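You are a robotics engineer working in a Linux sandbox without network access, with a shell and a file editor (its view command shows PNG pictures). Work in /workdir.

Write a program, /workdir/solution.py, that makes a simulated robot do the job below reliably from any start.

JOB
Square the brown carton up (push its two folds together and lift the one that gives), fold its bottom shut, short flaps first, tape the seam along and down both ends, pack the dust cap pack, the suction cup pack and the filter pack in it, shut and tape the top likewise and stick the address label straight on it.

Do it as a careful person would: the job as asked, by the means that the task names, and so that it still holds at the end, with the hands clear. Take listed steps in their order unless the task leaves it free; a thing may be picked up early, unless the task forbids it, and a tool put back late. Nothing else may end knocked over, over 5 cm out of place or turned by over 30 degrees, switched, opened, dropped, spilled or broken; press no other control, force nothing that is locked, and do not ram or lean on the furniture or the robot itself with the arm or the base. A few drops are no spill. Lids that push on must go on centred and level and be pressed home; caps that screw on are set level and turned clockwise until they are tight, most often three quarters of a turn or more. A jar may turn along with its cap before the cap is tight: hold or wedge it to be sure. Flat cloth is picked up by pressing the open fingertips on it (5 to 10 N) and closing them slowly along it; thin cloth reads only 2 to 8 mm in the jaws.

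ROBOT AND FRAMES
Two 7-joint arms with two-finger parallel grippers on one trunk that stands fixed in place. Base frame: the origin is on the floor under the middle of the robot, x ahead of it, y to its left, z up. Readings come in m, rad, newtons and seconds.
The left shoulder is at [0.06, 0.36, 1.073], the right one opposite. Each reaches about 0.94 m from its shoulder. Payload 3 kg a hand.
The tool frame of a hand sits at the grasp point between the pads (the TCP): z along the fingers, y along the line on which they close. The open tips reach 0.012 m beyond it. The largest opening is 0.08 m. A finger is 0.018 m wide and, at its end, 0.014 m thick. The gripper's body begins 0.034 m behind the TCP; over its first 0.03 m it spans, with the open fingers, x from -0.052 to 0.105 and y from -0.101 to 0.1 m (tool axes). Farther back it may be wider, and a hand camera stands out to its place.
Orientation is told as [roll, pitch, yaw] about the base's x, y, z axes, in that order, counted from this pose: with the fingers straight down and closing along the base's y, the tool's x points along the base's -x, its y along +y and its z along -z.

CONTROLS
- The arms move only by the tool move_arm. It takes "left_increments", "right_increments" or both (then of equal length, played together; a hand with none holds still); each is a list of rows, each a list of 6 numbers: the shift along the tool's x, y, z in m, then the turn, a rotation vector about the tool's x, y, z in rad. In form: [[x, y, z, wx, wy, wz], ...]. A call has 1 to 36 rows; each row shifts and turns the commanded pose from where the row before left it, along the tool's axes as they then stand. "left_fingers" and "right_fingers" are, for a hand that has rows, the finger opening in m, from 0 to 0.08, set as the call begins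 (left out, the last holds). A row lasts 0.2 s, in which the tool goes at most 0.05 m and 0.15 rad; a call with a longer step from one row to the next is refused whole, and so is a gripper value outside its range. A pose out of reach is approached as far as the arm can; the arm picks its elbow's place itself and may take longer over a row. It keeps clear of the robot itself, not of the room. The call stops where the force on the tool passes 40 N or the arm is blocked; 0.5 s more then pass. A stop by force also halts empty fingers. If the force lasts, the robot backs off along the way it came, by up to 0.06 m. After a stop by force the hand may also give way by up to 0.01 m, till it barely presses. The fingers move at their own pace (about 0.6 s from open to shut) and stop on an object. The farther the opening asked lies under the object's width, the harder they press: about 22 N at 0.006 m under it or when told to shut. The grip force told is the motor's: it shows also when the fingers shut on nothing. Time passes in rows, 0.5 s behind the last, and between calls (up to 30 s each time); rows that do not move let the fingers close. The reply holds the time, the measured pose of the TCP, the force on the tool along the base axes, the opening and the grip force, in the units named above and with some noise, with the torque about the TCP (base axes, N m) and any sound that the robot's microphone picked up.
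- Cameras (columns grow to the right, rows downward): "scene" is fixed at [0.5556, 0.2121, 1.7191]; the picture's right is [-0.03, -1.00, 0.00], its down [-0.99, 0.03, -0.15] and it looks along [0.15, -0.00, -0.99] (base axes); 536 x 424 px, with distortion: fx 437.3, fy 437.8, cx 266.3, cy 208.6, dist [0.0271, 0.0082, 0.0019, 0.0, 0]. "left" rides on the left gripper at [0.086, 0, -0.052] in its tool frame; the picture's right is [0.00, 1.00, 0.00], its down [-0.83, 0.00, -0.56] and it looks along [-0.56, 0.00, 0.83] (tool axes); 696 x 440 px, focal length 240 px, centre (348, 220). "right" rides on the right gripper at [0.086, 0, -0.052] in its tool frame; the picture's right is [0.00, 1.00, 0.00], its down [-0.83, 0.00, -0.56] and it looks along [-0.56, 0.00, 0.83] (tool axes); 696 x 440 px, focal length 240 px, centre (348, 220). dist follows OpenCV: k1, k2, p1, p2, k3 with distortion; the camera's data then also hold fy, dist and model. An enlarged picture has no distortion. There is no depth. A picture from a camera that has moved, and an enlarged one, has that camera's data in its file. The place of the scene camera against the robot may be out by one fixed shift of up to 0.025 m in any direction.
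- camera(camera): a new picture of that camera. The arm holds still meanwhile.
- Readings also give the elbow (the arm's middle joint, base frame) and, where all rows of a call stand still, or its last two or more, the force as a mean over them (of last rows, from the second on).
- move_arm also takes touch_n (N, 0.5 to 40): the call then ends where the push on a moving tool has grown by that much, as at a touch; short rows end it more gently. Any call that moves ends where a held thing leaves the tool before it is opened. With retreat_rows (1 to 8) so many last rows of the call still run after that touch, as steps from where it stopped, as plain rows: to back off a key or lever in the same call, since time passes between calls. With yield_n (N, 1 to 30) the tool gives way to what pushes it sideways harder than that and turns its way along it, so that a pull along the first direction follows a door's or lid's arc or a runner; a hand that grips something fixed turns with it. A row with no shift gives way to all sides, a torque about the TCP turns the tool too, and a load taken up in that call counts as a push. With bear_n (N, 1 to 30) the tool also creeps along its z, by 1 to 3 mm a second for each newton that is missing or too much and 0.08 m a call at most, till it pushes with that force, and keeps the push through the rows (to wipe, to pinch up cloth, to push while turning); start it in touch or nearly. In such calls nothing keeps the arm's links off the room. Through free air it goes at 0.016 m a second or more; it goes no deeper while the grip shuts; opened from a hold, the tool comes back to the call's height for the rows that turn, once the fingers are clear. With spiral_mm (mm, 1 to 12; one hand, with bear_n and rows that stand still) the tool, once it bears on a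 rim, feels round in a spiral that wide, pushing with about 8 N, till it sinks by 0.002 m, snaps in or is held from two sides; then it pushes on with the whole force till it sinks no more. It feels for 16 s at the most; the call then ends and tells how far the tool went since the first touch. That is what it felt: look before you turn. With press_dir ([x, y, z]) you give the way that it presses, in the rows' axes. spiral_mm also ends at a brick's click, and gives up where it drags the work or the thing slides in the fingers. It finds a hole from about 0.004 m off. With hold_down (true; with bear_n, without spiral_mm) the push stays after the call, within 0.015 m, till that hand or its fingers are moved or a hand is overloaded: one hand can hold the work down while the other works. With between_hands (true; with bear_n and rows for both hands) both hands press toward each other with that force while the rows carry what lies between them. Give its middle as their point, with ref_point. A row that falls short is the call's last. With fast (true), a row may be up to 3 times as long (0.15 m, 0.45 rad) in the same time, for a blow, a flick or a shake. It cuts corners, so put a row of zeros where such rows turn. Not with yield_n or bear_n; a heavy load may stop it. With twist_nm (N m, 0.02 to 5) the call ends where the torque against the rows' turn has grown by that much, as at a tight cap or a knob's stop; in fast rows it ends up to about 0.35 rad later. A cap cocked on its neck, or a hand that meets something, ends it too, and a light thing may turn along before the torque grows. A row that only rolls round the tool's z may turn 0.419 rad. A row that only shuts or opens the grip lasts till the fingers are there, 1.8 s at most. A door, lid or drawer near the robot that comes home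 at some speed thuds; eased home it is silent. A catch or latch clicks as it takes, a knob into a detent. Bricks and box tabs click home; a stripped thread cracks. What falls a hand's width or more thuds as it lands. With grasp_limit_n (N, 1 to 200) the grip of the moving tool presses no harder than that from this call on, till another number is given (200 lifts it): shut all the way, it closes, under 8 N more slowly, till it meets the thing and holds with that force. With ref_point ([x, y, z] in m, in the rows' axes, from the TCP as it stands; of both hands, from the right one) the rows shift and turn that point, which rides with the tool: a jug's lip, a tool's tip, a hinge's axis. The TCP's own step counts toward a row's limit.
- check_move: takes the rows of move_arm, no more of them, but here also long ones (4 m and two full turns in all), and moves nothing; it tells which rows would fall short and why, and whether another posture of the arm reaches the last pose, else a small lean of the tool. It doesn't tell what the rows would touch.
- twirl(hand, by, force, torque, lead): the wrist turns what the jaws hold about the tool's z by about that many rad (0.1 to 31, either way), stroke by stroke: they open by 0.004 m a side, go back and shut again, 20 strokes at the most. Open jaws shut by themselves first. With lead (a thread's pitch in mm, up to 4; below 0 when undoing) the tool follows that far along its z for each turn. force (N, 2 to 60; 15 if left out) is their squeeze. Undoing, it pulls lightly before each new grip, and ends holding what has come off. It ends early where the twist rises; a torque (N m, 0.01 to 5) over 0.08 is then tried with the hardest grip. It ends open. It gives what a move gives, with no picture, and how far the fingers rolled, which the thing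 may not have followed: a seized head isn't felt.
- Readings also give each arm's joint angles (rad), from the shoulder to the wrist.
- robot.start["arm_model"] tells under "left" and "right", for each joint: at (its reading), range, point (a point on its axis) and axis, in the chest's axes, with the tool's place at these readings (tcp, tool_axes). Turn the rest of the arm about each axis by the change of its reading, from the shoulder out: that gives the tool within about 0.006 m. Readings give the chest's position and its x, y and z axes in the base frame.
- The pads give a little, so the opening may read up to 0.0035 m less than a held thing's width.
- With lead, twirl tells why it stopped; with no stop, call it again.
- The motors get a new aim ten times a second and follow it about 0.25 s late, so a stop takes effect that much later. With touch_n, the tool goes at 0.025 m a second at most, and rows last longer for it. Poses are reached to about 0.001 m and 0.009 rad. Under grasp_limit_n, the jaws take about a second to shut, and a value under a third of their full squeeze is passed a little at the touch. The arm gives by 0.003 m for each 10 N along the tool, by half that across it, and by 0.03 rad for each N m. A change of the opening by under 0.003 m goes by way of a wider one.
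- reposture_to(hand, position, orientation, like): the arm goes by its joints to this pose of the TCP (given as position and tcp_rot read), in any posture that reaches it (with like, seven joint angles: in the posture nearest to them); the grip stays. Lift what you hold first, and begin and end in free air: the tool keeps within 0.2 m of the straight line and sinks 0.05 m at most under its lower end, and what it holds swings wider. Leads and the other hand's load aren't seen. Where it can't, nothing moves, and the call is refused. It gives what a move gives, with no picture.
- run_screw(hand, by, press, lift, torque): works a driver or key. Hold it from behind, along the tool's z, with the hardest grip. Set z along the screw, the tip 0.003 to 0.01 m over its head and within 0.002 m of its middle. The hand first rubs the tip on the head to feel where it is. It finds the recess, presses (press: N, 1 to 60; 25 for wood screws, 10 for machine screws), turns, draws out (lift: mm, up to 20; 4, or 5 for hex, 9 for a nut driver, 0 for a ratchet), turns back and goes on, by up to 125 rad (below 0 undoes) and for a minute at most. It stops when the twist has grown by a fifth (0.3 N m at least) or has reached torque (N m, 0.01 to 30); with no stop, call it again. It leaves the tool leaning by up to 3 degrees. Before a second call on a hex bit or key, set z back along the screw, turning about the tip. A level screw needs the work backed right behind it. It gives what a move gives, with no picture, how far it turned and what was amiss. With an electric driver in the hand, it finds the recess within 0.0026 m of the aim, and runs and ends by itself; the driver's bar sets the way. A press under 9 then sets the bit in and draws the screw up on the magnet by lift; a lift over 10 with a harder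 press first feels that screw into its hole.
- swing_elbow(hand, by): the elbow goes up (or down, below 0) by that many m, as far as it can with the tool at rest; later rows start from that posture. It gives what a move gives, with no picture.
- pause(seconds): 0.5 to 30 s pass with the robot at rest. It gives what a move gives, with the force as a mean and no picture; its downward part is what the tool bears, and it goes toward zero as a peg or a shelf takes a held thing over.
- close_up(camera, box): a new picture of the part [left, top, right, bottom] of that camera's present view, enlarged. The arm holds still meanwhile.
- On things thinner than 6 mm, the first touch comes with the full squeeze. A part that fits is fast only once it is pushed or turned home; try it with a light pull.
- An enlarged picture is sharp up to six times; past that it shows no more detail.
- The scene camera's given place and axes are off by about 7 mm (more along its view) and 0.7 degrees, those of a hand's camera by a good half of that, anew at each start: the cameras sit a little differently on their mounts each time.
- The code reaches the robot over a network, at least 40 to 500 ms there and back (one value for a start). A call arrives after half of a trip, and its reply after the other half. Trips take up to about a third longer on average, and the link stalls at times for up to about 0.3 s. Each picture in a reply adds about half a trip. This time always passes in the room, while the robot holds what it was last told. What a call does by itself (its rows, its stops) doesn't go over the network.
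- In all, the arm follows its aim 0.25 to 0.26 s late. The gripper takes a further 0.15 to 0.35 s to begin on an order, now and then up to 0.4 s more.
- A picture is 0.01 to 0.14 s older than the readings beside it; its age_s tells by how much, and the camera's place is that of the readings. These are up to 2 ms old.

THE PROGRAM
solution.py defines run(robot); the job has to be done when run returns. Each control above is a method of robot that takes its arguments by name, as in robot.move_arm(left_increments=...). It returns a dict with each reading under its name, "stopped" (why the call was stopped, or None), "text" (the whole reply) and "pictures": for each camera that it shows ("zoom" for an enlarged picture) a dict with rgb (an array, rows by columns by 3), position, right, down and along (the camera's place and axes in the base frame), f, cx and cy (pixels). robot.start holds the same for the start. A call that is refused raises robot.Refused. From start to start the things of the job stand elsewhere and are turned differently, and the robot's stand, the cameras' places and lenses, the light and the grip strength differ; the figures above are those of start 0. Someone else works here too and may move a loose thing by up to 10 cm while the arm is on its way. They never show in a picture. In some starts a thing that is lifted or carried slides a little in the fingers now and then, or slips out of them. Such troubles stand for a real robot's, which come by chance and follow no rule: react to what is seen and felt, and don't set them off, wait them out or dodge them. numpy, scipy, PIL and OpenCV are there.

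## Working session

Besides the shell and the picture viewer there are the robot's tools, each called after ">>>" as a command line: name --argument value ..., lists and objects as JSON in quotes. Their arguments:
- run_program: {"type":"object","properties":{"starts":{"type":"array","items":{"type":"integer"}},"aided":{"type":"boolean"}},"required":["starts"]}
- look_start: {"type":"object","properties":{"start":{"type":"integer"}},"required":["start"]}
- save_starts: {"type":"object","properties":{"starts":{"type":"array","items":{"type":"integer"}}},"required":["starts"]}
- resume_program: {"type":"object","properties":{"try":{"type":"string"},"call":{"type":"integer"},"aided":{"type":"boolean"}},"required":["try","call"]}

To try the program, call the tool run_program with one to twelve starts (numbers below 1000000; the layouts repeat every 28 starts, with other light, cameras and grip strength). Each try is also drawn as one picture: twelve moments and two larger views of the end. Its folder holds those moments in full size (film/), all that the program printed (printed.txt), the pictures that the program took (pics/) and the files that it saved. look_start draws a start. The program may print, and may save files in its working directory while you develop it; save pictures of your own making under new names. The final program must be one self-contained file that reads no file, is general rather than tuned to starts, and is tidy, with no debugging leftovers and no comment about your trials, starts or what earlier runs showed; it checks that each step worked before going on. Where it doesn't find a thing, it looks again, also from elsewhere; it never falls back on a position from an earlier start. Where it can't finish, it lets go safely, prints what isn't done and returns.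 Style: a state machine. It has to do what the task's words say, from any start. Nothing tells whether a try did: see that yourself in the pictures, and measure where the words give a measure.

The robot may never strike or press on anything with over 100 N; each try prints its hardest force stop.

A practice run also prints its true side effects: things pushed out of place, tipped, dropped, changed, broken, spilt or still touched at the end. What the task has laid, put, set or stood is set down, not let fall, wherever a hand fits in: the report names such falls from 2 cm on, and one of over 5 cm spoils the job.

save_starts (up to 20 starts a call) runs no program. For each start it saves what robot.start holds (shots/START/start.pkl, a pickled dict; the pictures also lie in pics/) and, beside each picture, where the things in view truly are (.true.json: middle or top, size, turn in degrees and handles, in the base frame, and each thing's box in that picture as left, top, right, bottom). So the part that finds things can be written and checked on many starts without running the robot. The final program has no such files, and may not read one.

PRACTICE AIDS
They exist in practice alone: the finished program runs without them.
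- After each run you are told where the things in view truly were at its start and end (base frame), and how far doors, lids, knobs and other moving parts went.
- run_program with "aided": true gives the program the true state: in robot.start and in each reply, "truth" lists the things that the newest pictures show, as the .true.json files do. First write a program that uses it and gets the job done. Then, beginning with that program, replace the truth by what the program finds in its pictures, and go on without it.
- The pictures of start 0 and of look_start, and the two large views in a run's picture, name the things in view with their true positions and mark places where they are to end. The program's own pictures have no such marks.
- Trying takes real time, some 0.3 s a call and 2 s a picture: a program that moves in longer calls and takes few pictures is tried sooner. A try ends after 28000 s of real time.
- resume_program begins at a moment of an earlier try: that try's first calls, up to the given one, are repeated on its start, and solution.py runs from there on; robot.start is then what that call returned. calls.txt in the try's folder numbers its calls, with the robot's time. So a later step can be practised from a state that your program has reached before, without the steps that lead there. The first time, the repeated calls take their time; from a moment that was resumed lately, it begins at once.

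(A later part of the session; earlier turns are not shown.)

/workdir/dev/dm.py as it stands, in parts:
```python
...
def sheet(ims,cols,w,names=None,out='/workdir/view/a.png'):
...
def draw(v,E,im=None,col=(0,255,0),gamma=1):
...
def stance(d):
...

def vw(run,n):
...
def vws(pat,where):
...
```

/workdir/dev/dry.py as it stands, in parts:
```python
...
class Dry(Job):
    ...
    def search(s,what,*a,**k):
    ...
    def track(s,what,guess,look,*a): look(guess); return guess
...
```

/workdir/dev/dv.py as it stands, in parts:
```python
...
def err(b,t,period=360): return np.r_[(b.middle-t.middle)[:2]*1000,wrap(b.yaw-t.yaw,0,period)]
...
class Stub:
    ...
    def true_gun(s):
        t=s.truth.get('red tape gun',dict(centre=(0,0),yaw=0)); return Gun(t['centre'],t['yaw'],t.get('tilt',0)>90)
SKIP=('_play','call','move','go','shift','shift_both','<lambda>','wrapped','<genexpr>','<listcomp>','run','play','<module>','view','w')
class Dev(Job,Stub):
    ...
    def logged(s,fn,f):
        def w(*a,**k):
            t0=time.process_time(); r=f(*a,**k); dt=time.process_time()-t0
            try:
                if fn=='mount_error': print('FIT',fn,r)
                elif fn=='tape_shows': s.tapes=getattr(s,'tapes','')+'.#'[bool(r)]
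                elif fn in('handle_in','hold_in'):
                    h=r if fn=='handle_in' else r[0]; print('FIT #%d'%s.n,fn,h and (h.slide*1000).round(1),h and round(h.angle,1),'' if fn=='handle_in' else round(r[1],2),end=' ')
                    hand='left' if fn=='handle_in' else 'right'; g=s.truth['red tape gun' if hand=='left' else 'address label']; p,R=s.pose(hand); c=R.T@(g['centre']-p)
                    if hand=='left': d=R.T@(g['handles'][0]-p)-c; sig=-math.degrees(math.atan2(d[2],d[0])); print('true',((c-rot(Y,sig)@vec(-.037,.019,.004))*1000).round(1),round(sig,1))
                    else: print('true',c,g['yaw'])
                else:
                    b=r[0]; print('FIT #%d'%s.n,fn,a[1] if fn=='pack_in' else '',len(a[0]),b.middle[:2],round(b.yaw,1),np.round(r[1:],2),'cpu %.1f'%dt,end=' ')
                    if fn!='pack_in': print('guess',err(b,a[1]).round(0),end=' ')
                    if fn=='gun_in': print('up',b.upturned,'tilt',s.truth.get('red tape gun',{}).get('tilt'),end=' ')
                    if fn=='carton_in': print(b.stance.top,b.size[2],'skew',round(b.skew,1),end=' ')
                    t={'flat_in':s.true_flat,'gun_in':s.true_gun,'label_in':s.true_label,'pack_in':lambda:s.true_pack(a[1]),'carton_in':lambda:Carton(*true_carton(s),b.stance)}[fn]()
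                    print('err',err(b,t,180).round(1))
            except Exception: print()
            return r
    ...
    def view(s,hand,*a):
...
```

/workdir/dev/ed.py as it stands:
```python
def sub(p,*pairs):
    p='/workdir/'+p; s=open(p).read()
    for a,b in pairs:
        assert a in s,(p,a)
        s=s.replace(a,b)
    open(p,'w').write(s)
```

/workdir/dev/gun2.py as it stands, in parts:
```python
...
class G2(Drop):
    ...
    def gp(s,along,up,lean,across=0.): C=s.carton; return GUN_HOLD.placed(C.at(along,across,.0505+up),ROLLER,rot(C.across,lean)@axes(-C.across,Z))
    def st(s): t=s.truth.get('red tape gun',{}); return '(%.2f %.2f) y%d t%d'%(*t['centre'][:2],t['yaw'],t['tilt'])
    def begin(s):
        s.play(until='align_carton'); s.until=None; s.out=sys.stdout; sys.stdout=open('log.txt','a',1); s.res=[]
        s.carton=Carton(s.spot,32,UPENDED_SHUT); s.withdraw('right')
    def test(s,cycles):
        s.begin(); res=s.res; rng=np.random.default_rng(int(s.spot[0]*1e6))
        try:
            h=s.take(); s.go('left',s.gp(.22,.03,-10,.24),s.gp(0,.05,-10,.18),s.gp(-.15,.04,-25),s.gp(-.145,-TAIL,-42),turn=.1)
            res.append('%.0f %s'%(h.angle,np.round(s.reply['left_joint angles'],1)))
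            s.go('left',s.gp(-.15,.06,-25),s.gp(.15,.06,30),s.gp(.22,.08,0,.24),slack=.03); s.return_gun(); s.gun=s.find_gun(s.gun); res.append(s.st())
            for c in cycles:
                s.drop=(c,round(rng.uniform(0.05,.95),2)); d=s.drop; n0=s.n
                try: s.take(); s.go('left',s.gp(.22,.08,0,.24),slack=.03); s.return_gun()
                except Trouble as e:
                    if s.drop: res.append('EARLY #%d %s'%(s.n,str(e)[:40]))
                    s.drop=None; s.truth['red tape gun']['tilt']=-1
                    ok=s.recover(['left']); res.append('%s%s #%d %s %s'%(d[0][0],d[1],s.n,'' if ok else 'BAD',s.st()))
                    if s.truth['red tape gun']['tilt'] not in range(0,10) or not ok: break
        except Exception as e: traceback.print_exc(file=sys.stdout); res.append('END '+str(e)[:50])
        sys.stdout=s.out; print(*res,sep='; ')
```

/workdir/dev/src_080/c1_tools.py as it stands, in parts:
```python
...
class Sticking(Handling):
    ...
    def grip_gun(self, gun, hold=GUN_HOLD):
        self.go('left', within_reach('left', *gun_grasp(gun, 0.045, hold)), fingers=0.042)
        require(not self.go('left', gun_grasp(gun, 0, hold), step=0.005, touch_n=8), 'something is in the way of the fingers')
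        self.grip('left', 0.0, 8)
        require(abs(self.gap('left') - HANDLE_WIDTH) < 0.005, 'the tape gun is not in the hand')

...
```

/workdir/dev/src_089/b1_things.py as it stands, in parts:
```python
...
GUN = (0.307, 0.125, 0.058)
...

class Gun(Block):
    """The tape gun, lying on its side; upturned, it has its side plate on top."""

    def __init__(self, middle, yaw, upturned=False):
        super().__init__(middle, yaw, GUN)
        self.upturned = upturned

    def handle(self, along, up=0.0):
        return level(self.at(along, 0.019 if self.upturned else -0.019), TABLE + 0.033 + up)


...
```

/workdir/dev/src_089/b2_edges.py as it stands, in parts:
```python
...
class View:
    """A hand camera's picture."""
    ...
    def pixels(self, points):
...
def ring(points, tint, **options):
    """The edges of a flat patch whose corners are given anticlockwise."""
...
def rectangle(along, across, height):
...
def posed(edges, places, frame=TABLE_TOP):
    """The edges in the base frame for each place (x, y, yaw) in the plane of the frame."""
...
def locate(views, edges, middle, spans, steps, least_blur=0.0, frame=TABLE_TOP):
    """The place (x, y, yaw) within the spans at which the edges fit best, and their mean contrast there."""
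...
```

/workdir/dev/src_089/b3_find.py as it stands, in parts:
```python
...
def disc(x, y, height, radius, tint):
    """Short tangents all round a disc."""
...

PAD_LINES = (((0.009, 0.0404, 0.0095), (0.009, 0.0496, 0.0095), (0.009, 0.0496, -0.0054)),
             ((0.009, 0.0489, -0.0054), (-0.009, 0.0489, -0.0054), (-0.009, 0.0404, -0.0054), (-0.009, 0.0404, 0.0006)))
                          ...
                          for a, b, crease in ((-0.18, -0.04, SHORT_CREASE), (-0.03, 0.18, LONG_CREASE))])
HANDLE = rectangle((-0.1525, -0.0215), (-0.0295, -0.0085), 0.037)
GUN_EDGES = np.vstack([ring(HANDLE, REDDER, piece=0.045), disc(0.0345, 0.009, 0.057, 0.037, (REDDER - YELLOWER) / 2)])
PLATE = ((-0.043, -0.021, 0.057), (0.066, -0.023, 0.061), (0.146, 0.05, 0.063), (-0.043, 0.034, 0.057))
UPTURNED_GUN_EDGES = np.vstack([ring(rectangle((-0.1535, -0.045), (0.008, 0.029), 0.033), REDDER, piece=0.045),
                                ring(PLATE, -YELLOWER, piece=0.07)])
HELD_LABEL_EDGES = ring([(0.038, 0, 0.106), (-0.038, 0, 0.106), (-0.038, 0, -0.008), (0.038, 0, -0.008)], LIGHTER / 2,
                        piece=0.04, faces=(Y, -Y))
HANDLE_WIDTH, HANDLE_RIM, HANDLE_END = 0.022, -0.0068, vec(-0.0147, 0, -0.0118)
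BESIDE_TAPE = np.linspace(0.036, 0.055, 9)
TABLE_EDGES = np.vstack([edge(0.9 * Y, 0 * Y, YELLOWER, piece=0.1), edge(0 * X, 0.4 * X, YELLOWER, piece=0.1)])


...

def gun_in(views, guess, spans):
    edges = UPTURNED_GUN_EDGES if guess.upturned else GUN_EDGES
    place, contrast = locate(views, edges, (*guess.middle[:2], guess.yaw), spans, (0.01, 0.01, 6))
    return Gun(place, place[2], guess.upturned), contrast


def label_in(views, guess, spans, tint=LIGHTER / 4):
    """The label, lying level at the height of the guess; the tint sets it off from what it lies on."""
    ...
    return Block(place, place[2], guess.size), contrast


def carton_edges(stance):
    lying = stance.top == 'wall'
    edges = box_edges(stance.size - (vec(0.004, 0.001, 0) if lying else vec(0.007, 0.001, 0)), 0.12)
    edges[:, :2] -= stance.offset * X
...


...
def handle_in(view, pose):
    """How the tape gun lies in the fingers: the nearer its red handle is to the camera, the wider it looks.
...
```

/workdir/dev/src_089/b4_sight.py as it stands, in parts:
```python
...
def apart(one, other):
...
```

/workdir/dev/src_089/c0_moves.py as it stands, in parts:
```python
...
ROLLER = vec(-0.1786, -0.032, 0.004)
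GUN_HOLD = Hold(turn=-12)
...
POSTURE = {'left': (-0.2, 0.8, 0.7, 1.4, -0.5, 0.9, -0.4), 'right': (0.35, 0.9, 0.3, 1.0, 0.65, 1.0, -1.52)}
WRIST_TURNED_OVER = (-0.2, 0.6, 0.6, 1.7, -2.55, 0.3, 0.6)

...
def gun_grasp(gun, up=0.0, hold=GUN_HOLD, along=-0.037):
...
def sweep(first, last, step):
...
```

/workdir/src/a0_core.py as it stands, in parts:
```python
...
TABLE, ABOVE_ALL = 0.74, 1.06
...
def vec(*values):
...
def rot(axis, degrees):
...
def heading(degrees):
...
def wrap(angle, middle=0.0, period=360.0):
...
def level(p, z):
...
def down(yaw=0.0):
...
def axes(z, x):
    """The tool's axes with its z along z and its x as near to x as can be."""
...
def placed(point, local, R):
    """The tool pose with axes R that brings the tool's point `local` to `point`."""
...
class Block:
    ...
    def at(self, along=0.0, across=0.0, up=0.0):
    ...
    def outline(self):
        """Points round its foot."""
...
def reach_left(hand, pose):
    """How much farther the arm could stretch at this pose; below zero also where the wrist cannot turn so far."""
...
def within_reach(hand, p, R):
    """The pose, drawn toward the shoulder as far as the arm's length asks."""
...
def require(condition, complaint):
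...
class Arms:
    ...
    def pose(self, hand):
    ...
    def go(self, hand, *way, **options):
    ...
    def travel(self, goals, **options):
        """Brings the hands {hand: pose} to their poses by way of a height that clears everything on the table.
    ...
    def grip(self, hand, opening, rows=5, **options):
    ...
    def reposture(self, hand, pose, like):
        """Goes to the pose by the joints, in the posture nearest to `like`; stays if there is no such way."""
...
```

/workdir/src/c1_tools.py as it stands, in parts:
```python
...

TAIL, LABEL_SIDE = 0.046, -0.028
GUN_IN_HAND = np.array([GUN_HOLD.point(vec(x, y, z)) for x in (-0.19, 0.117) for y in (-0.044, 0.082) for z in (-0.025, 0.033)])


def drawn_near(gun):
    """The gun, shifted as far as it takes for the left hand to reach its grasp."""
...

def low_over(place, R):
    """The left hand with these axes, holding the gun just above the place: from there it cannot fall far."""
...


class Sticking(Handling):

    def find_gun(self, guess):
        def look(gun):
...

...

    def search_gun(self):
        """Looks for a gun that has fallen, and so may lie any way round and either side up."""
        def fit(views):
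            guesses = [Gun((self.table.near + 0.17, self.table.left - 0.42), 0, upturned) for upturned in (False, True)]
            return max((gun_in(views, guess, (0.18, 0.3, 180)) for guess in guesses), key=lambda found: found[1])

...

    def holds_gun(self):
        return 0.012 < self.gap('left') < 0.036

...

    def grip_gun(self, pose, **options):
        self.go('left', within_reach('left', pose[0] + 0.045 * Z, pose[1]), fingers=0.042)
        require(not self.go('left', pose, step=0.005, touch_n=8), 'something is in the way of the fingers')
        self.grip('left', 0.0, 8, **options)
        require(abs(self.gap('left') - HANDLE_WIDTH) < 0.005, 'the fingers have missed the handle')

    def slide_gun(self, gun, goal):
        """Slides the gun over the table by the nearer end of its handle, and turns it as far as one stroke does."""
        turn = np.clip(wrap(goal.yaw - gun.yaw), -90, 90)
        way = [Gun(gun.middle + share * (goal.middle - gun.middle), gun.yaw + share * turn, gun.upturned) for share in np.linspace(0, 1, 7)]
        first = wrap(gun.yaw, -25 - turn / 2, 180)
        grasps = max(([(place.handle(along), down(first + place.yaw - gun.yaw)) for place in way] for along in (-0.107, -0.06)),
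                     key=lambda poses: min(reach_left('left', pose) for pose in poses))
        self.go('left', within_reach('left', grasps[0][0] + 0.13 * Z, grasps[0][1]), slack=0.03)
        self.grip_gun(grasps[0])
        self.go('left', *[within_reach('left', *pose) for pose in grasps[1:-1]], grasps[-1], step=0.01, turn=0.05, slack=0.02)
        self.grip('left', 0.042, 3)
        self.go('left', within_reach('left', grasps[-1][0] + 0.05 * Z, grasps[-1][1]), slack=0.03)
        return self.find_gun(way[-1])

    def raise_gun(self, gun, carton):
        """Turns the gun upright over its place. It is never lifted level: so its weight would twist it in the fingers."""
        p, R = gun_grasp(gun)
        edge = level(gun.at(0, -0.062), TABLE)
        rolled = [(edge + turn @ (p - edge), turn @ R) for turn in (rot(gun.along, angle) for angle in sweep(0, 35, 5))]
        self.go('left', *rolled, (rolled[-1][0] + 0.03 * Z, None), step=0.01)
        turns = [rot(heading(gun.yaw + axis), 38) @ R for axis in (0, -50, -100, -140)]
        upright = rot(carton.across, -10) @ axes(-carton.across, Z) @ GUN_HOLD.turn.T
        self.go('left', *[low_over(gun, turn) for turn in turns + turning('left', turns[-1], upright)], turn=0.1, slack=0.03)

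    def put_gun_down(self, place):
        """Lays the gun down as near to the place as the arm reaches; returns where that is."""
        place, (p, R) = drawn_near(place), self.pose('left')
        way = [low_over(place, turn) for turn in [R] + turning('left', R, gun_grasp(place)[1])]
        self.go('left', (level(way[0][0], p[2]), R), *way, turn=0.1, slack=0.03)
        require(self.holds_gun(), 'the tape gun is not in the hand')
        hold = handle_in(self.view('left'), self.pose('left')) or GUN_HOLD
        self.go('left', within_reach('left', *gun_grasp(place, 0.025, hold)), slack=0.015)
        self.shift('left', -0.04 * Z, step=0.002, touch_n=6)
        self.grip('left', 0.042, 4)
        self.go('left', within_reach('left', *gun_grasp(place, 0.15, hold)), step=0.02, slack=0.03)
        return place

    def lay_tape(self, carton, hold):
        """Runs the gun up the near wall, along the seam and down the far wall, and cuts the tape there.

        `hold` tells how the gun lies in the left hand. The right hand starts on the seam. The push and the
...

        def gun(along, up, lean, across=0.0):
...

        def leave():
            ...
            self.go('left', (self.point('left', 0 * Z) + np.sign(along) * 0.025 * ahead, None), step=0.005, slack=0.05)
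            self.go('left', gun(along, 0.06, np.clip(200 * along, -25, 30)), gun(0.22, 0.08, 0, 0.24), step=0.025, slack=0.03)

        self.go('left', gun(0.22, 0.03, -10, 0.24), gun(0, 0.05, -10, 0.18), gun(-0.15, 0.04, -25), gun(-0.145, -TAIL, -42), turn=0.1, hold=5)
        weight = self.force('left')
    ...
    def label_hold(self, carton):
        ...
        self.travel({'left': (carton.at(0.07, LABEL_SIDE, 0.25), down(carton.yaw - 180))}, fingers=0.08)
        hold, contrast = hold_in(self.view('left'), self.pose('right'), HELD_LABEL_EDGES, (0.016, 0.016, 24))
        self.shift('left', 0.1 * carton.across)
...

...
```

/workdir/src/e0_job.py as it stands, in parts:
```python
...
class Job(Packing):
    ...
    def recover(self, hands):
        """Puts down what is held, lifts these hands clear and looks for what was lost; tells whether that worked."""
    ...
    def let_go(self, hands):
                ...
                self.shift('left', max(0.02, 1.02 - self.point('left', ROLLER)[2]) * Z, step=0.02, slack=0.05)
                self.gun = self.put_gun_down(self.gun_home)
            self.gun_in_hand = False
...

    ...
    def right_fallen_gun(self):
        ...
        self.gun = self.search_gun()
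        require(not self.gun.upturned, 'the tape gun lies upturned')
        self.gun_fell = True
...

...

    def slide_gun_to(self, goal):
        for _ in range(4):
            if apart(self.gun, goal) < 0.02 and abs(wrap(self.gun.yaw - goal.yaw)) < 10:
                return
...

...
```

```bash
cd /workdir; cat > /tmp/a2.py <<'E'
import sys; sys.path.insert(0,'/workdir/dev')
from dm import *
ims=[];names=[]
for r,n in (('090s0',87),('090s2',87),('090s2',89),('090s13',77),('090s48',145),('090s43',79),('090s43',83),('090s13',81),('090s0',91)):
    v=vw(r,n); t=v.d['truth']['red tape gun']; print(r,{k:t[k] for k in t if k not in('name','box')})
    c=v.pixels(vec(*t['centre'])).astype(int); im=np.pad(v.rgb,((150,150),(150,150),(0,0)))[c[1]+30:c[1]+270,c[0]:c[0]+300]; ims.append(im); names.append(v.name)
sheet(ims,3,450,names)
E
python3 /tmp/a2.py
```

```text
090s0 {'centre': [0.856, 0.669, 0.789], 'size': [0.307, 0.125, 0.058], 'yaw': 27.0, 'tilt': 90, 'foot_top_z': [0.676, 0.903], 'handles': [[0.772, 0.627, 0.772]]}
090s2 {'centre': [0.826, 0.535, 0.792], 'size': [0.307, 0.125, 0.058], 'yaw': 100.0, 'tilt': 90, 'foot_top_z': [0.686, 0.898], 'handles': [[0.843, 0.442, 0.78]]}
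090s2 {'centre': [0.826, 0.535, 0.792], 'size': [0.307, 0.125, 0.058], 'yaw': 100.0, 'tilt': 90, 'foot_top_z': [0.686, 0.898], 'handles': [[0.843, 0.442, 0.78]]}
090s13 {'centre': [0.794, 0.595, 0.791], 'size': [0.307, 0.125, 0.058], 'yaw': 85.0, 'tilt': 90, 'foot_top_z': [0.683, 0.899], 'handles': [[0.786, 0.501, 0.778]]}
090s48 {'centre': [0.782, 0.672, 0.789], 'size': [0.307, 0.125, 0.058], 'yaw': 35.0, 'tilt': 90, 'foot_top_z': [0.676, 0.903], 'handles': [[0.706, 0.618, 0.772]]}
090s43 {'centre': [0.747, 0.645, 0.789], 'size': [0.307, 0.125, 0.058], 'yaw': 39.0, 'tilt': 90, 'foot_top_z': [0.676, 0.903], 'handles': [[0.674, 0.586, 0.772]]}
090s43 {'centre': [0.747, 0.645, 0.789], 'size': [0.307, 0.125, 0.058], 'yaw': 39.0, 'tilt': 90, 'foot_top_z': [0.676, 0.903], 'handles': [[0.674, 0.586, 0.772]]}
090s13 {'centre': [0.794, 0.595, 0.791], 'size': [0.307, 0.125, 0.058], 'yaw': 85.0, 'tilt': 90, 'foot_top_z': [0.683, 0.899], 'handles': [[0.786, 0.501, 0.778]]}
090s0 {'centre': [0.856, 0.669, 0.789], 'size': [0.307, 0.125, 0.058], 'yaw': 27.0, 'tilt': 90, 'foot_top_z': [0.676, 0.903], 'handles': [[0.772, 0.627, 0.772]]}Traceback (most recent call last):
  File "/tmp/a2.py", line 7, in <module>
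    sheet(ims,3,450,names)
    ~~~~~^^^^^^^^^^^^^^^^^
  File "/workdir/dev/dm.py", line 13, in sheet
    im=cv2.resize(im,(w,int(im.shape[0]*w/im.shape[1])),interpolation=cv2.INTER_AREA)
cv2.error: OpenCV(4.12.0) /io/opencv/modules/imgproc/src/resize.cpp:4208: error: (-215:Assertion failed) !ssize.empty() in function 'resize'
```

View /workdir/view/a.png

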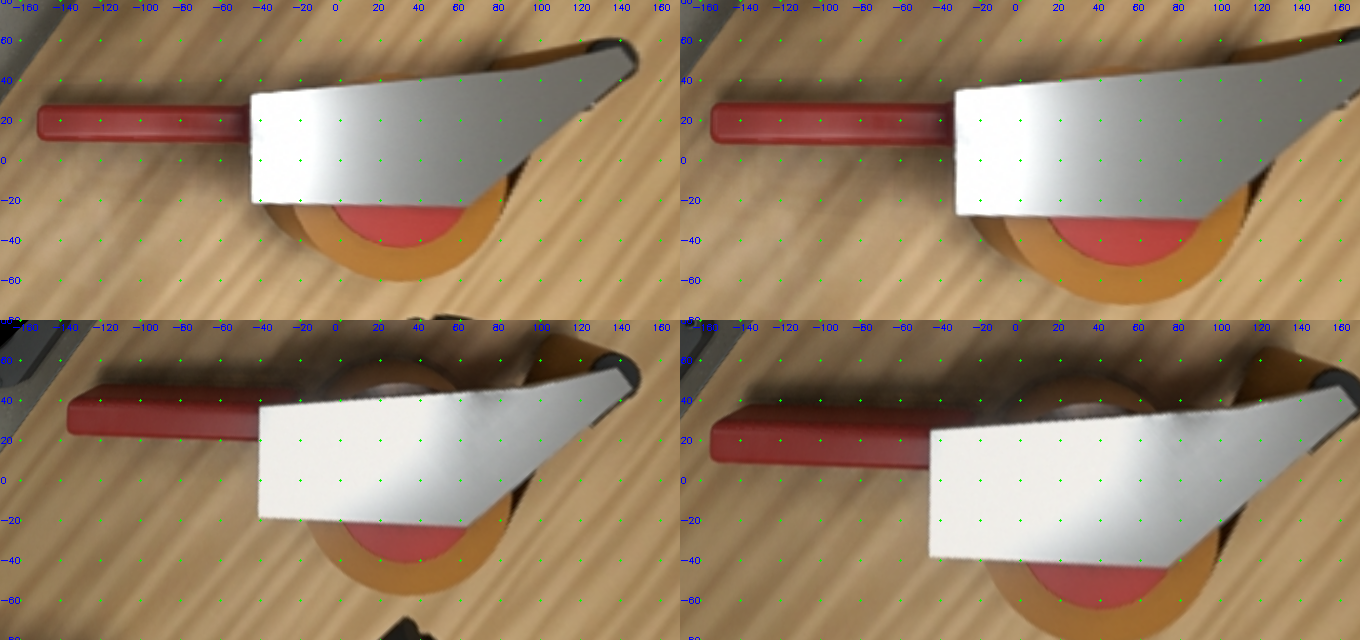

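```bash
cd /workdir; cat > /tmp/a2.py <<'E'
import sys; sys.path.insert(0,'/workdir/dev')
from dm import *
ims=[];names=[]
for v in vws('090*','search|track'):
    t=v.d['truth'].get('red tape gun',{})
    if t.get('tilt')!=90: continue
    c=v.pixels(vec(*t['centre'])).astype(int)
    if not (0<c[0]<696 and 0<c[1]<440): continue
    im=np.pad(v.rgb,((150,150),(150,150),(0,0)))[c[1]+50:c[1]+250,c[0]+20:c[0]+280]; ims.append(im); names.append(v.name)
print(names); sheet(ims[:16],4,340,names)
E
python3 /tmp/a2.py
```

```text
['090s0/87', '090s0/91', '090s13/77', '090s13/81', '090s2/87', '090s2/91', '090s2/94', '090s2/96', '090s2/99', '090s2/101', '090s2/104', '090s2/106', '090s2/109', '090s2/111', '090s43/79', '090s43/83', '090s48/145', '090s48/149']
```

View /workdir/view/a.png

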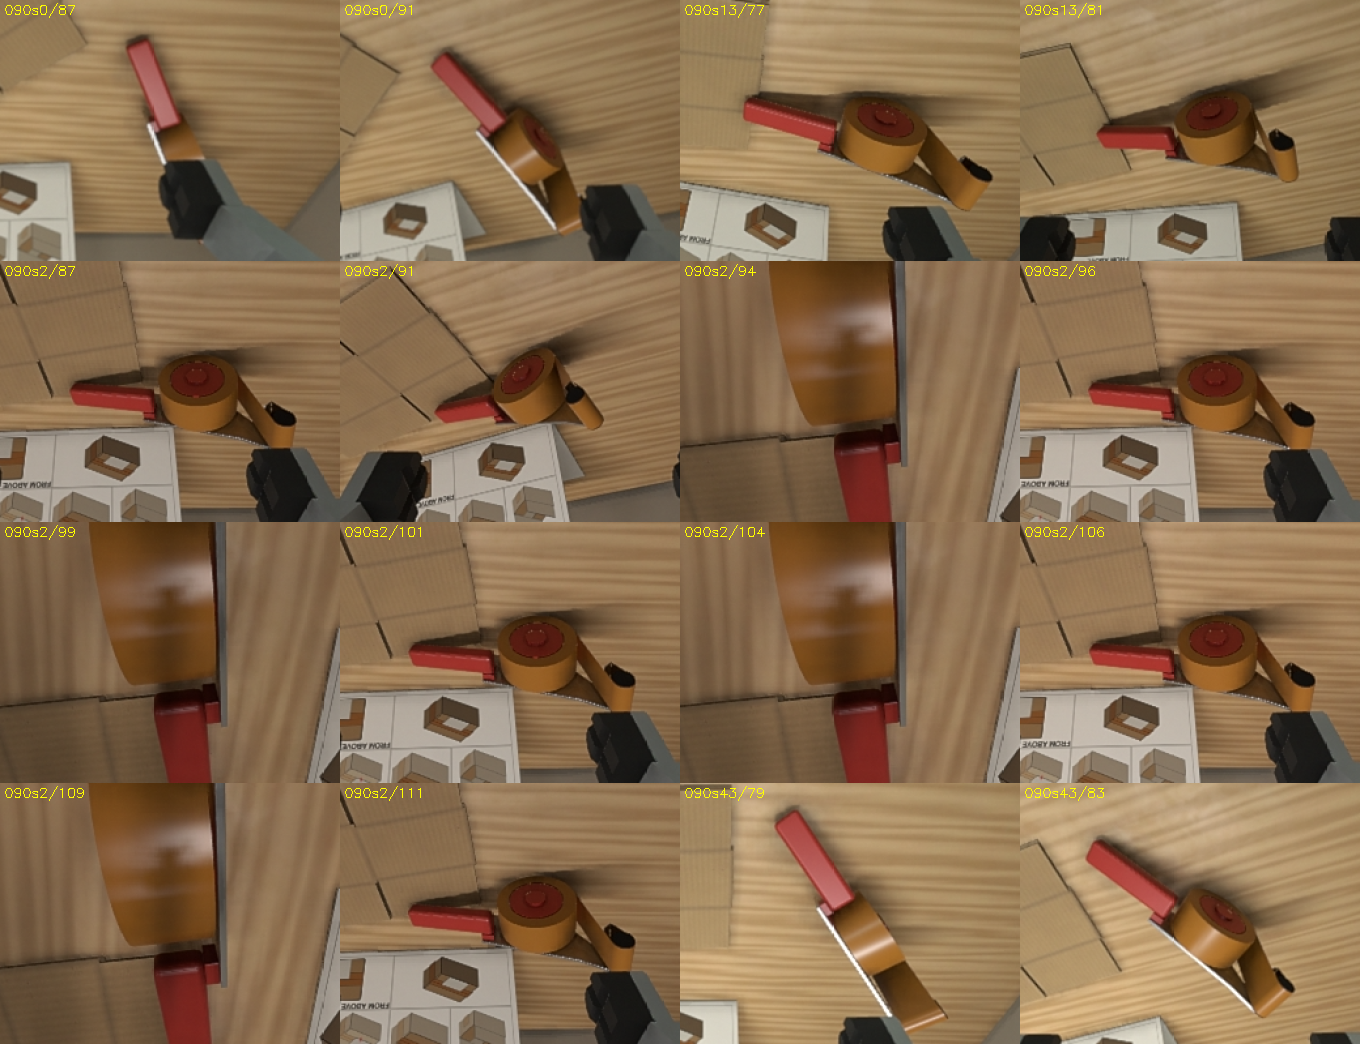

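```bash
cd /workdir; python3 - <<'E'
import sys; sys.path.insert(0,'dev')
from ed import sub
import shutil
shutil.copy('dev/src_089/a0_core.py','src/a0_core.py')
s=open('src/c1_tools.py').read()
a=s.index("def low_over"); b=s.index("class Sticking"); s=s[:a]+s[b:]
a=s.index("GUN_IN_HAND"); b=s.index("\n",a); s=s[:a]+s[b+1:]
a=s.index("    def slide_gun"); b=s.index("    def lay_tape")
new='''    def slide_gun(self, gun, goal):
        """Slides the gun over the table by its handle and turns it as far as one stroke does.

        A gun that stands on edge is laid over at the goal."""
        turn = np.clip(wrap(goal.yaw - gun.yaw), -90, 90)
        shift = goal.at(0, 0.08 * (gun.lie is ON_EDGE)) - gun.middle
        way = [Gun(gun.middle + share * shift, gun.yaw + share * turn, gun.lie) for share in np.linspace(0, 1, 7)]
        first, last = wrap(gun.yaw, -25 - turn / 2, 180), way[-1]
        grasps = max(([(place.handle(along), down(first + place.yaw - gun.yaw)) for place in way] for along in (-0.107, -0.06, -0.135)),
                     key=lambda poses: min(0.01, *(reach_left('left', pose) for pose in poses)))
        self.go('left', within_reach('left', grasps[0][0] + 0.13 * Z, grasps[0][1]), slack=0.03)
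        self.grip_gun(grasps[0])
        self.go('left', *[within_reach('left', *pose) for pose in grasps[1:-1]], grasps[-1], step=0.01, turn=0.05, slack=0.02)
        if gun.lie is ON_EDGE and abs(turn) < 90:
            self.go('left', *rolling(self.pose('left'), last, -0.029, 40), step=0.01, slack=0.02)
            last = goal
        self.grip('left', 0.06, 4)
        p, R = self.pose('left')
        self.go('left', within_reach('left', p - 0.05 * R[:, 2], R), slack=0.03)
        return self.find_gun(last)

    def raise_gun(self, gun, carton):
        """Brings the gun upright beside the carton. It is never lifted level: so its weight would twist it in the fingers."""
        p, R = gun_grasp(gun)
        rolled = rolling((p, R), gun, -0.062, 35)
        self.go('left', *rolled, (rolled[-1][0] + 0.03 * Z, None), step=0.01)
        beside = GUN_HOLD.placed(carton.at(*BESIDE, 0.11), ROLLER, rot(carton.across, -10) @ axes(-carton.across, Z))
        way = [(level(p + share * (beside[0] - p), height), rot(heading(gun.yaw + axis), 38) @ R)
               for share, height, axis in ((0, 0.85, 0), (0.2, 0.88, -50), (0.5, 0.91, -100), (0.8, 0.95, -140))]
        self.go('left', *way, beside, turn=0.1)
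        self.reposture('left', beside, GUN_UPRIGHT)

    def put_gun_down(self, place, carton):
        """Lays the gun down as near to the place as the arm reaches; returns where that is."""
        place = drawn_near(place)
        self.go('left', *[within_reach('left', *gun_grasp(over, up)) for over, up in ((Gun(carton.at(*BESIDE), place.yaw), 0.09), (place, 0.06))],
                turn=0.1, slack=0.03)
        require(self.holds_gun(), 'the tape gun is not in the hand')
        hold = handle_in(self.view('left'), self.pose('left')) or GUN_HOLD
        self.go('left', within_reach('left', *gun_grasp(place, 0.025, hold)), slack=0.015)
        self.shift('left', -0.04 * Z, step=0.002, touch_n=6)
        self.grip('left', 0.042, 4)
        self.go('left', within_reach('left', *gun_grasp(place, 0.15, hold)), step=0.02, slack=0.03)
        return place

'''
s=s[:a]+new+s[b:]
open('src/c1_tools.py','w').write(s)
sub('src/c1_tools.py',("TAIL, LABEL_SIDE = 0.046, -0.028\n","TAIL, LABEL_SIDE = 0.046, -0.028\nBESIDE = (0.23, 0.26)  # Where the gun is turned upright and back: along and across from the carton's middle.\n"),
("class Sticking(Handling):",'''def rolling(pose, gun, across, angle):
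    """The hand's way when it rolls the gun to the right, over the edge that lies this far across."""
    (p, R), pivot = pose, level(gun.at(0, across), TABLE)
    return [(pivot + turn @ (p - pivot), turn @ R) for turn in (rot(gun.along, a) for a in sweep(0, angle, 5))]


class Sticking(Handling):'''),
("gun(0.22, 0.03, -10, 0.24), gun(0, 0.05","gun(0, 0.05"),
("gun(0.22, 0.08, 0, 0.24)","gun(BESIDE[0], 0.08, 0, BESIDE[1])"),
("0, upturned) for upturned in (False, True)]","0, lie) for lie in GUN_EDGES]"),
("any way round and either side up","any way round, on edge or upturned"))
sub('src/c0_moves.py',("WRIST_TURNED_OVER =","GUN_UPRIGHT = (-0.86, 0.26, 0.25, 2.06, 1.61, 1.74, 0.66)\nWRIST_TURNED_OVER ="))
s=open('src/b1_things.py').read()
a=s.index("class Gun"); b=s.index("Table = ")
s=s[:a]+'''# How the tape gun can lie: rolled about its length, pitched nose up, and the height of its middle.
Lie = namedtuple('Lie', 'roll pitch height')
ON_PLATE, ON_EDGE, UPTURNED = Lie(0, 0, 0.029), Lie(-90, 21.5, 0.049), Lie(180, 1.5, 0.03)


def lying(points, lie):
    """Points of the gun, told as it lies on its side plate, when it lies like this."""
    return (np.array(points) - ON_PLATE.height * Z) @ (rot(Y, -lie.pitch) @ rot(X, lie.roll)).T + lie.height * Z


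class Gun(Block):

    def __init__(self, middle, yaw, lie=ON_PLATE):
        super().__init__(middle, yaw, GUN)
        self.lie = lie

    def handle(self, along, up=0.0):
        return level(self.middle, TABLE + 0.004 + up) + self.axes @ lying((along, -0.019, ON_PLATE.height), self.lie)


'''+s[b:]
open('src/b1_things.py','w').write(s)
s=open('src/b3_find.py').read()
a=s.index("HANDLE = rect"); b=s.index("HELD_LABEL_EDGES")
s=s[:a]+'''PLATE = ((-0.043, -0.021, 0.057), (0.066, -0.023, 0.061), (0.146, 0.05, 0.063), (-0.043, 0.034, 0.057))
HANDLE_BACK = ((-0.1525, -0.03, 0.015), (-0.03, -0.03, 0.015), (-0.03, -0.03, 0.041), (-0.1525, -0.03, 0.041))
TAPE_RUN = ((0.09, -0.025, 0.005), (0.135, -0.06, 0.005), (0.135, -0.06, 0.053), (0.09, -0.025, 0.053))
GUN_EDGES = {ON_PLATE: np.vstack([ring(rectangle((-0.1525, -0.0215), (-0.0295, -0.0085), 0.037), REDDER, piece=0.045),
                                  disc(0.0345, 0.009, 0.057, 0.037, (REDDER - YELLOWER) / 2)]),
             ON_EDGE: np.vstack([ring(lying(HANDLE_BACK, ON_EDGE), REDDER, piece=0.045), ring(lying(TAPE_RUN, ON_EDGE), YELLOWER)]),
             UPTURNED: np.vstack([ring(rectangle((-0.1535, -0.045), (0.008, 0.029), 0.033), REDDER, piece=0.045),
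                                  ring(PLATE, -YELLOWER, piece=0.07)])}
'''+s[b:]
open('src/b3_find.py','w').write(s)
sub('src/b3_find.py',("    edges = UPTURNED_GUN_EDGES if guess.upturned else GUN_EDGES\n    place, contrast = locate(views, edges, (*guess.middle[:2], guess.yaw), spans, (0.01, 0.01, 6))\n    return Gun(place, place[2], guess.upturned)",
"    place, contrast = locate(views, GUN_EDGES[guess.lie], (*guess.middle[:2], guess.yaw), spans, (0.01, 0.01, 6))\n    return Gun(place, place[2], guess.lie)"),
("    lying = stance.top == 'wall'\n",""),("if lying else","if stance.top == 'wall' else"))
sub('src/e0_job.py',("not self.gun.upturned","self.gun.lie is not UPTURNED"),("put_gun_down(self.gun_home)","put_gun_down(self.gun_home, self.carton)"))
sub('dev/dv.py',("t.get('tilt',0)>90)","ON_PLATE)"),("'up',b.upturned","'roll',b.lie.roll"))
E
cat > /tmp/a2.py <<'E'
import sys; sys.path.insert(0,'/workdir/dev')
from dm import *
ims=[];names=[]
for r,n in (('090s0',91),('090s43',79),('090s43',83),('090s48',145),('090s48',149),('090s13',77)):
    v=vw(r,n); t=v.d['truth']['red tape gun']
    c=v.pixels(vec(*t['centre'])).astype(int)
    E=GUN_EDGES[ON_EDGE]
    for z in (.005,.053):
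        E=np.vstack([E,ring(lying([vec(.0345,.009,z)+.053*heading(a) for a in range(0,360,20)],ON_EDGE),ANY)])
    big=View(cv2.resize(v.rgb,None,fx=3,fy=3,interpolation=cv2.INTER_CUBIC),v.position,v.axes,v.focal*3,v.centre*3+1)
    im=draw(big,posed(E,np.array([[*t['centre'][:2],t['yaw']]]))[0]); c=c*3
    im=np.pad(im,((300,300),(300,300),(0,0)))[c[1]:c[1]+660,c[0]:c[0]+600]; ims.append(im); names.append(v.name)
sheet(ims,3,450,names)
E
python3 /tmp/a2.py
```

```text
(no output)
```

View /workdir/view/a.png

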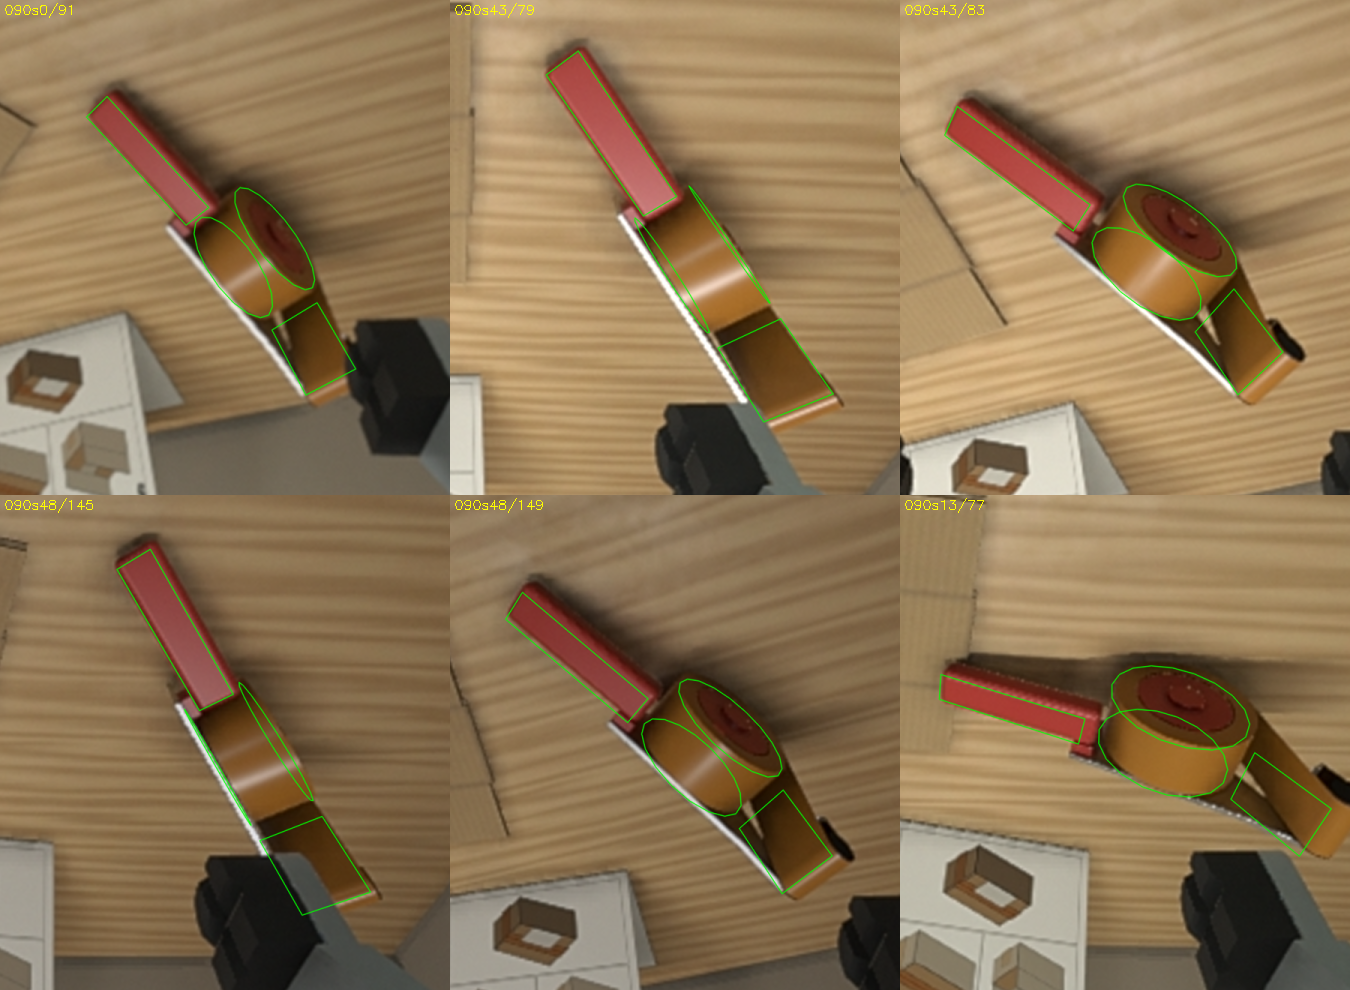

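```bash
cd /workdir; python3 - <<'E'
import sys; sys.path.insert(0,'dev')
from ed import sub
s=open('src/b3_find.py').read()
a=s.index("HANDLE_BACK = "); b=s.index("GUN_EDGES = {")
s=s[:a]+s[b:]
open('src/b3_find.py','w').write(s)
sub('src/b3_find.py',("np.vstack([ring(lying(HANDLE_BACK, ON_EDGE), REDDER, piece=0.045), ring(lying(TAPE_RUN, ON_EDGE), YELLOWER)]),",
"""np.vstack([ring(band((-0.1525, -0.026), (-0.0215, -0.026), 0.029), REDDER, piece=0.045),
                                 ring(band((0.025, -0.041), (0.072, -0.025), 0.05), YELLOWER)[::2],
                                 ring(band((0.105, -0.005), (0.145, -0.05), 0.05), YELLOWER)[::2]]),"""),
("PAD_LINES = ",'''def band(first, last, width):
    """The corners of a strip on top of the gun that stands on edge, between two points (along, across) of its outline."""
    return lying([(*point, ON_PLATE.height + side * width / 2) for point, side in ((first, -1), (last, -1), (last, 1), (first, 1))], ON_EDGE)


PAD_LINES = '''))
E
cat > /tmp/a3.py <<'E'
import sys; sys.path.insert(0,'/workdir/dev')
from dm import *
seen=set()
for v in vws('090*','search>|track')+vws('089_start1*','search>'):
    t=v.d['truth'].get('red tape gun',{})
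    if not t or v.d['hand']!='left': continue
    c=v.pixels(vec(*t['centre'])).astype(int); key=(v.name[:6],tuple(c//20),t['tilt'])
    if not (0<c[0]<696 and 0<c[1]<440) or key in seen or (t['tilt']<20 and 'track' in v.d['where']): continue
    seen.add(key); o=[]
    for lie in GUN_EDGES:
        g,s=gun_in([v],Gun((.7,.58),0,lie),(.18,.3,180)); o.append('%.2f %s'%(s,err(g,Gun(t['centre'],t['yaw'])).round().astype(int)))
    print(v.name,t['tilt'],*o,sep=' | ')
E
python3 /tmp/a3.py
```

```text
090s0/53 | 0 | 0.64 [-1  0 -1] | 0.33 [  0 -19  -1] | 0.31 [-162  -38  180]
090s0/87 | 90 | 0.15 [-95 -54 177] | 0.28 [-191 -101 -178] | 0.19 [-139  -46 -177]
090s0/91 | 90 | 0.25 [-25   1 168] | 0.42 [ 0  1 -1] | 0.23 [  6 -63 -23]
090s13/53 | 0 | 0.62 [-2  1 -1] | 0.42 [ -2 -25  -4] | 0.30 [-169   -5  179]
090s13/77 | 90 | 0.28 [-23   6   0] | 0.41 [-3  2 -3] | 0.26 [ 71 -25 -26]
090s13/81 | 90 | 0.25 [ -2 -21 177] | 0.44 [-3 -5 -1] | 0.28 [ 56  -3 -14]
090s16/53 | 0 | 0.65 [3 2 0] | 0.37 [  4 -20  -1] | 0.30 [-160  -41 -178]
090s16/87 | 0 | 0.31 [-30  38 -85] | 0.41 [-19  -1  23] | 0.21 [ -62 -154  178]
090s16/121 | 0 | 0.55 [-3  4 -5] | 0.38 [-48   0  29] | 0.25 [ -81 -179 -179]
090s2/53 | 0 | 0.66 [0 0 0] | 0.38 [ -5 -11   6] | 0.33 [-129 -106 -180]
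090s2/87 | 90 | 0.41 [-14  -3  -6] | 0.42 [16  8  1] | 0.25 [  -2 -161  155]
090s2/91 | 90 | 0.24 [-15  -4  -4] | 0.41 [  4 -10   0] | 0.25 [  -5 -196  169]
090s2/94 | 90 | 0.16 [  7  -2 -12] | 0.44 [  4 -15   0] | 0.20 [ 52   2 -16]
090s3/12 | 0 | 0.59 [ 0 -3 -1] | 0.44 [  0 -40  -9] | 0.27 [-166  -15 -180]
090s43/79 | 90 | 0.15 [-65 -62 -28] | 0.48 [-1 -2 -1] | 0.25 [  2 -12   1]
090s43/83 | 90 | 0.27 [ -6   9 -11] | 0.46 [-3  0 -2] | 0.26 [ 24 -61 -25]
090s48/53 | 0 | 0.57 [-4  0 -1] | 0.41 [ -9 -30  -6] | 0.28 [-172   22 -180]
090s48/81 | 0 | 0.58 [-5 -1 -2] | 0.35 [-25 -42 -17] | 0.23 [ -9 -10   9]
090s48/111 | 8 | 0.52 [-2  2 -1] | 0.37 [-46 -29 -20] | 0.23 [ 35 -24  22]
090s48/145 | 90 | 0.18 [-97 -49 161] | 0.44 [-5 -1  0] | 0.27 [ -4 -11   2]
090s48/149 | 90 | 0.25 [ -7  12 -10] | 0.47 [-6  1 -1] | 0.25 [ 98 -30 -22]
089s16/242 | 176 | 0.33 [-23  30   1] | 0.28 [  -7  -53 -175] | 0.54 [1 0 1]
089s16/262 | 0 | 0.65 [2 2 0] | 0.33 [-1 -9  5] | 0.31 [-162  -26 -180]
089s16/285 | 35 | 0.64 [  0 -78  -1] | 0.40 [ -3 -87   3] | 0.30 [-171  -88  179]
089s16/343 | 57 | 0.25 [-59 269 142] | 0.38 [-163  220  146] | 0.24 [ 13 254 -57]
089s16/347 | 57 | 0.23 [ 22 281 -57] | 0.30 [-159  242  131] | 0.28 [ 33 241 -59]
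```

```bash
cd /workdir; python3 - <<'E'
import sys; sys.path.insert(0,'dev')
from ed import sub
s=open('src/c1_tools.py').read()
a=s.index("    def find_gun"); b=s.index("    def holds_gun")
s=s[:a]+'''    def find_gun(self, guess, lies=()):
        """The gun, lying like the guess or in whichever of these ways fits best."""
        def look(gun):
            above = within_reach('left', *gun_grasp(gun, 0.2 if lies else 0.15))
            self.travel({'left': (level(above[0], 1.0), above[1])}, fingers=0.08)
            self.reposture('left', above, POSTURE['left'])
            return [self.view('left')]

        return self.track('tape gun', guess, look, lambda views, near, spans: gun_in(views, near, spans, lies), 0.36, ['left'])

    def search_gun(self):
        """Looks for a gun that has fallen, and so may lie any way round, on edge or upturned."""
        middle = Gun((self.table.near + 0.19, self.table.left - 0.42), 0)
        found = self.search('tape gun', lambda views: gun_in(views, middle, (0.2, 0.3, 180), LIES), 0.48, ['left'])
        return self.find_gun(found, LIES)

'''+s[b:]
open('src/c1_tools.py','w').write(s)
sub('src/c1_tools.py',("def grip_gun(self, pose, **options):","def grip_gun(self, pose, opening=0.042):"),("fingers=0.042)\n        require(not","fingers=opening)\n        require(not"),
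("self.grip('left', 0.0, 8, **options)\n        require(abs(self.gap('left') - HANDLE_WIDTH) < 0.005,","self.grip('left', 0.0, 8)\n        require(self.holds_gun(),"),
("self.grip_gun(grasps[0])","self.grip_gun(grasps[0], 0.06)"),
(" for place in way] for along in (-0.107, -0.06, -0.135)),"," for place in way]\n                      for along in ((-0.125,) if gun.lie is ON_EDGE else (-0.06, -0.107, -0.135))),"),
("return self.find_gun(last)","return self.find_gun(last, LIES)"))
sub('src/b1_things.py',("ON_PLATE, ON_EDGE, UPTURNED = ","LIES = ON_PLATE, ON_EDGE, UPTURNED = "))
s=open('src/b3_find.py').read()
a=s.index("def gun_in"); b=s.index("def label_in")
s=s[:a]+'''def gun_in(views, guess, spans, lies=()):
    fits = [(*locate(views, GUN_EDGES[lie], (*guess.middle[:2], guess.yaw), spans, (0.01, 0.01, 6)), lie) for lie in lies or [guess.lie]]
    place, contrast, lie = max(fits, key=lambda fit: fit[1])
    return Gun(place, place[2], lie), contrast


'''+s[b:]
open('src/b3_find.py','w').write(s)
sub('src/e0_job.py',("            if apart(self.gun, goal) < 0.02 and","            require(self.gun.lie is not UPTURNED, 'the tape gun lies upturned')\n            if self.gun.lie is ON_PLATE and apart(self.gun, goal) < 0.02 and"),
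("        require(self.gun.lie is not UPTURNED, 'the tape gun lies upturned')\n        self.gun_fell = True\n","        self.gun_fell = self.gun.lie is not UPTURNED\n"))
sub('dev/gun2.py',("s.gp(.22,.03,-10,.24),",""),("s.gp(.22,.08,0,.24)","s.gp(.23,.08,0,.26)"),
("s.drop=(c,round(rng.uniform(0.05,.95),2))","s.drop=(c,round(rng.uniform(0.0,.7) if c[0]=='p' else rng.uniform(.5,1),2))"),
("ok=s.recover(['left']);","s.first=None; ok=s.recover(['left']);"),("'' if ok else 'BAD',s.st())","'%s>%s'%(s.first,'' if ok else 'BAD'),s.st())"),
("    def begin(s):","    def search_gun(s):\n        g=super().search_gun(); s.first=s.first or s.st(); return g\n    def begin(s):"))
E
cd /tmp; python3 /workdir/dev/dry.py 2 | head -1
```

```text
2; calls; 381; square_carton/r clear 0.012
```

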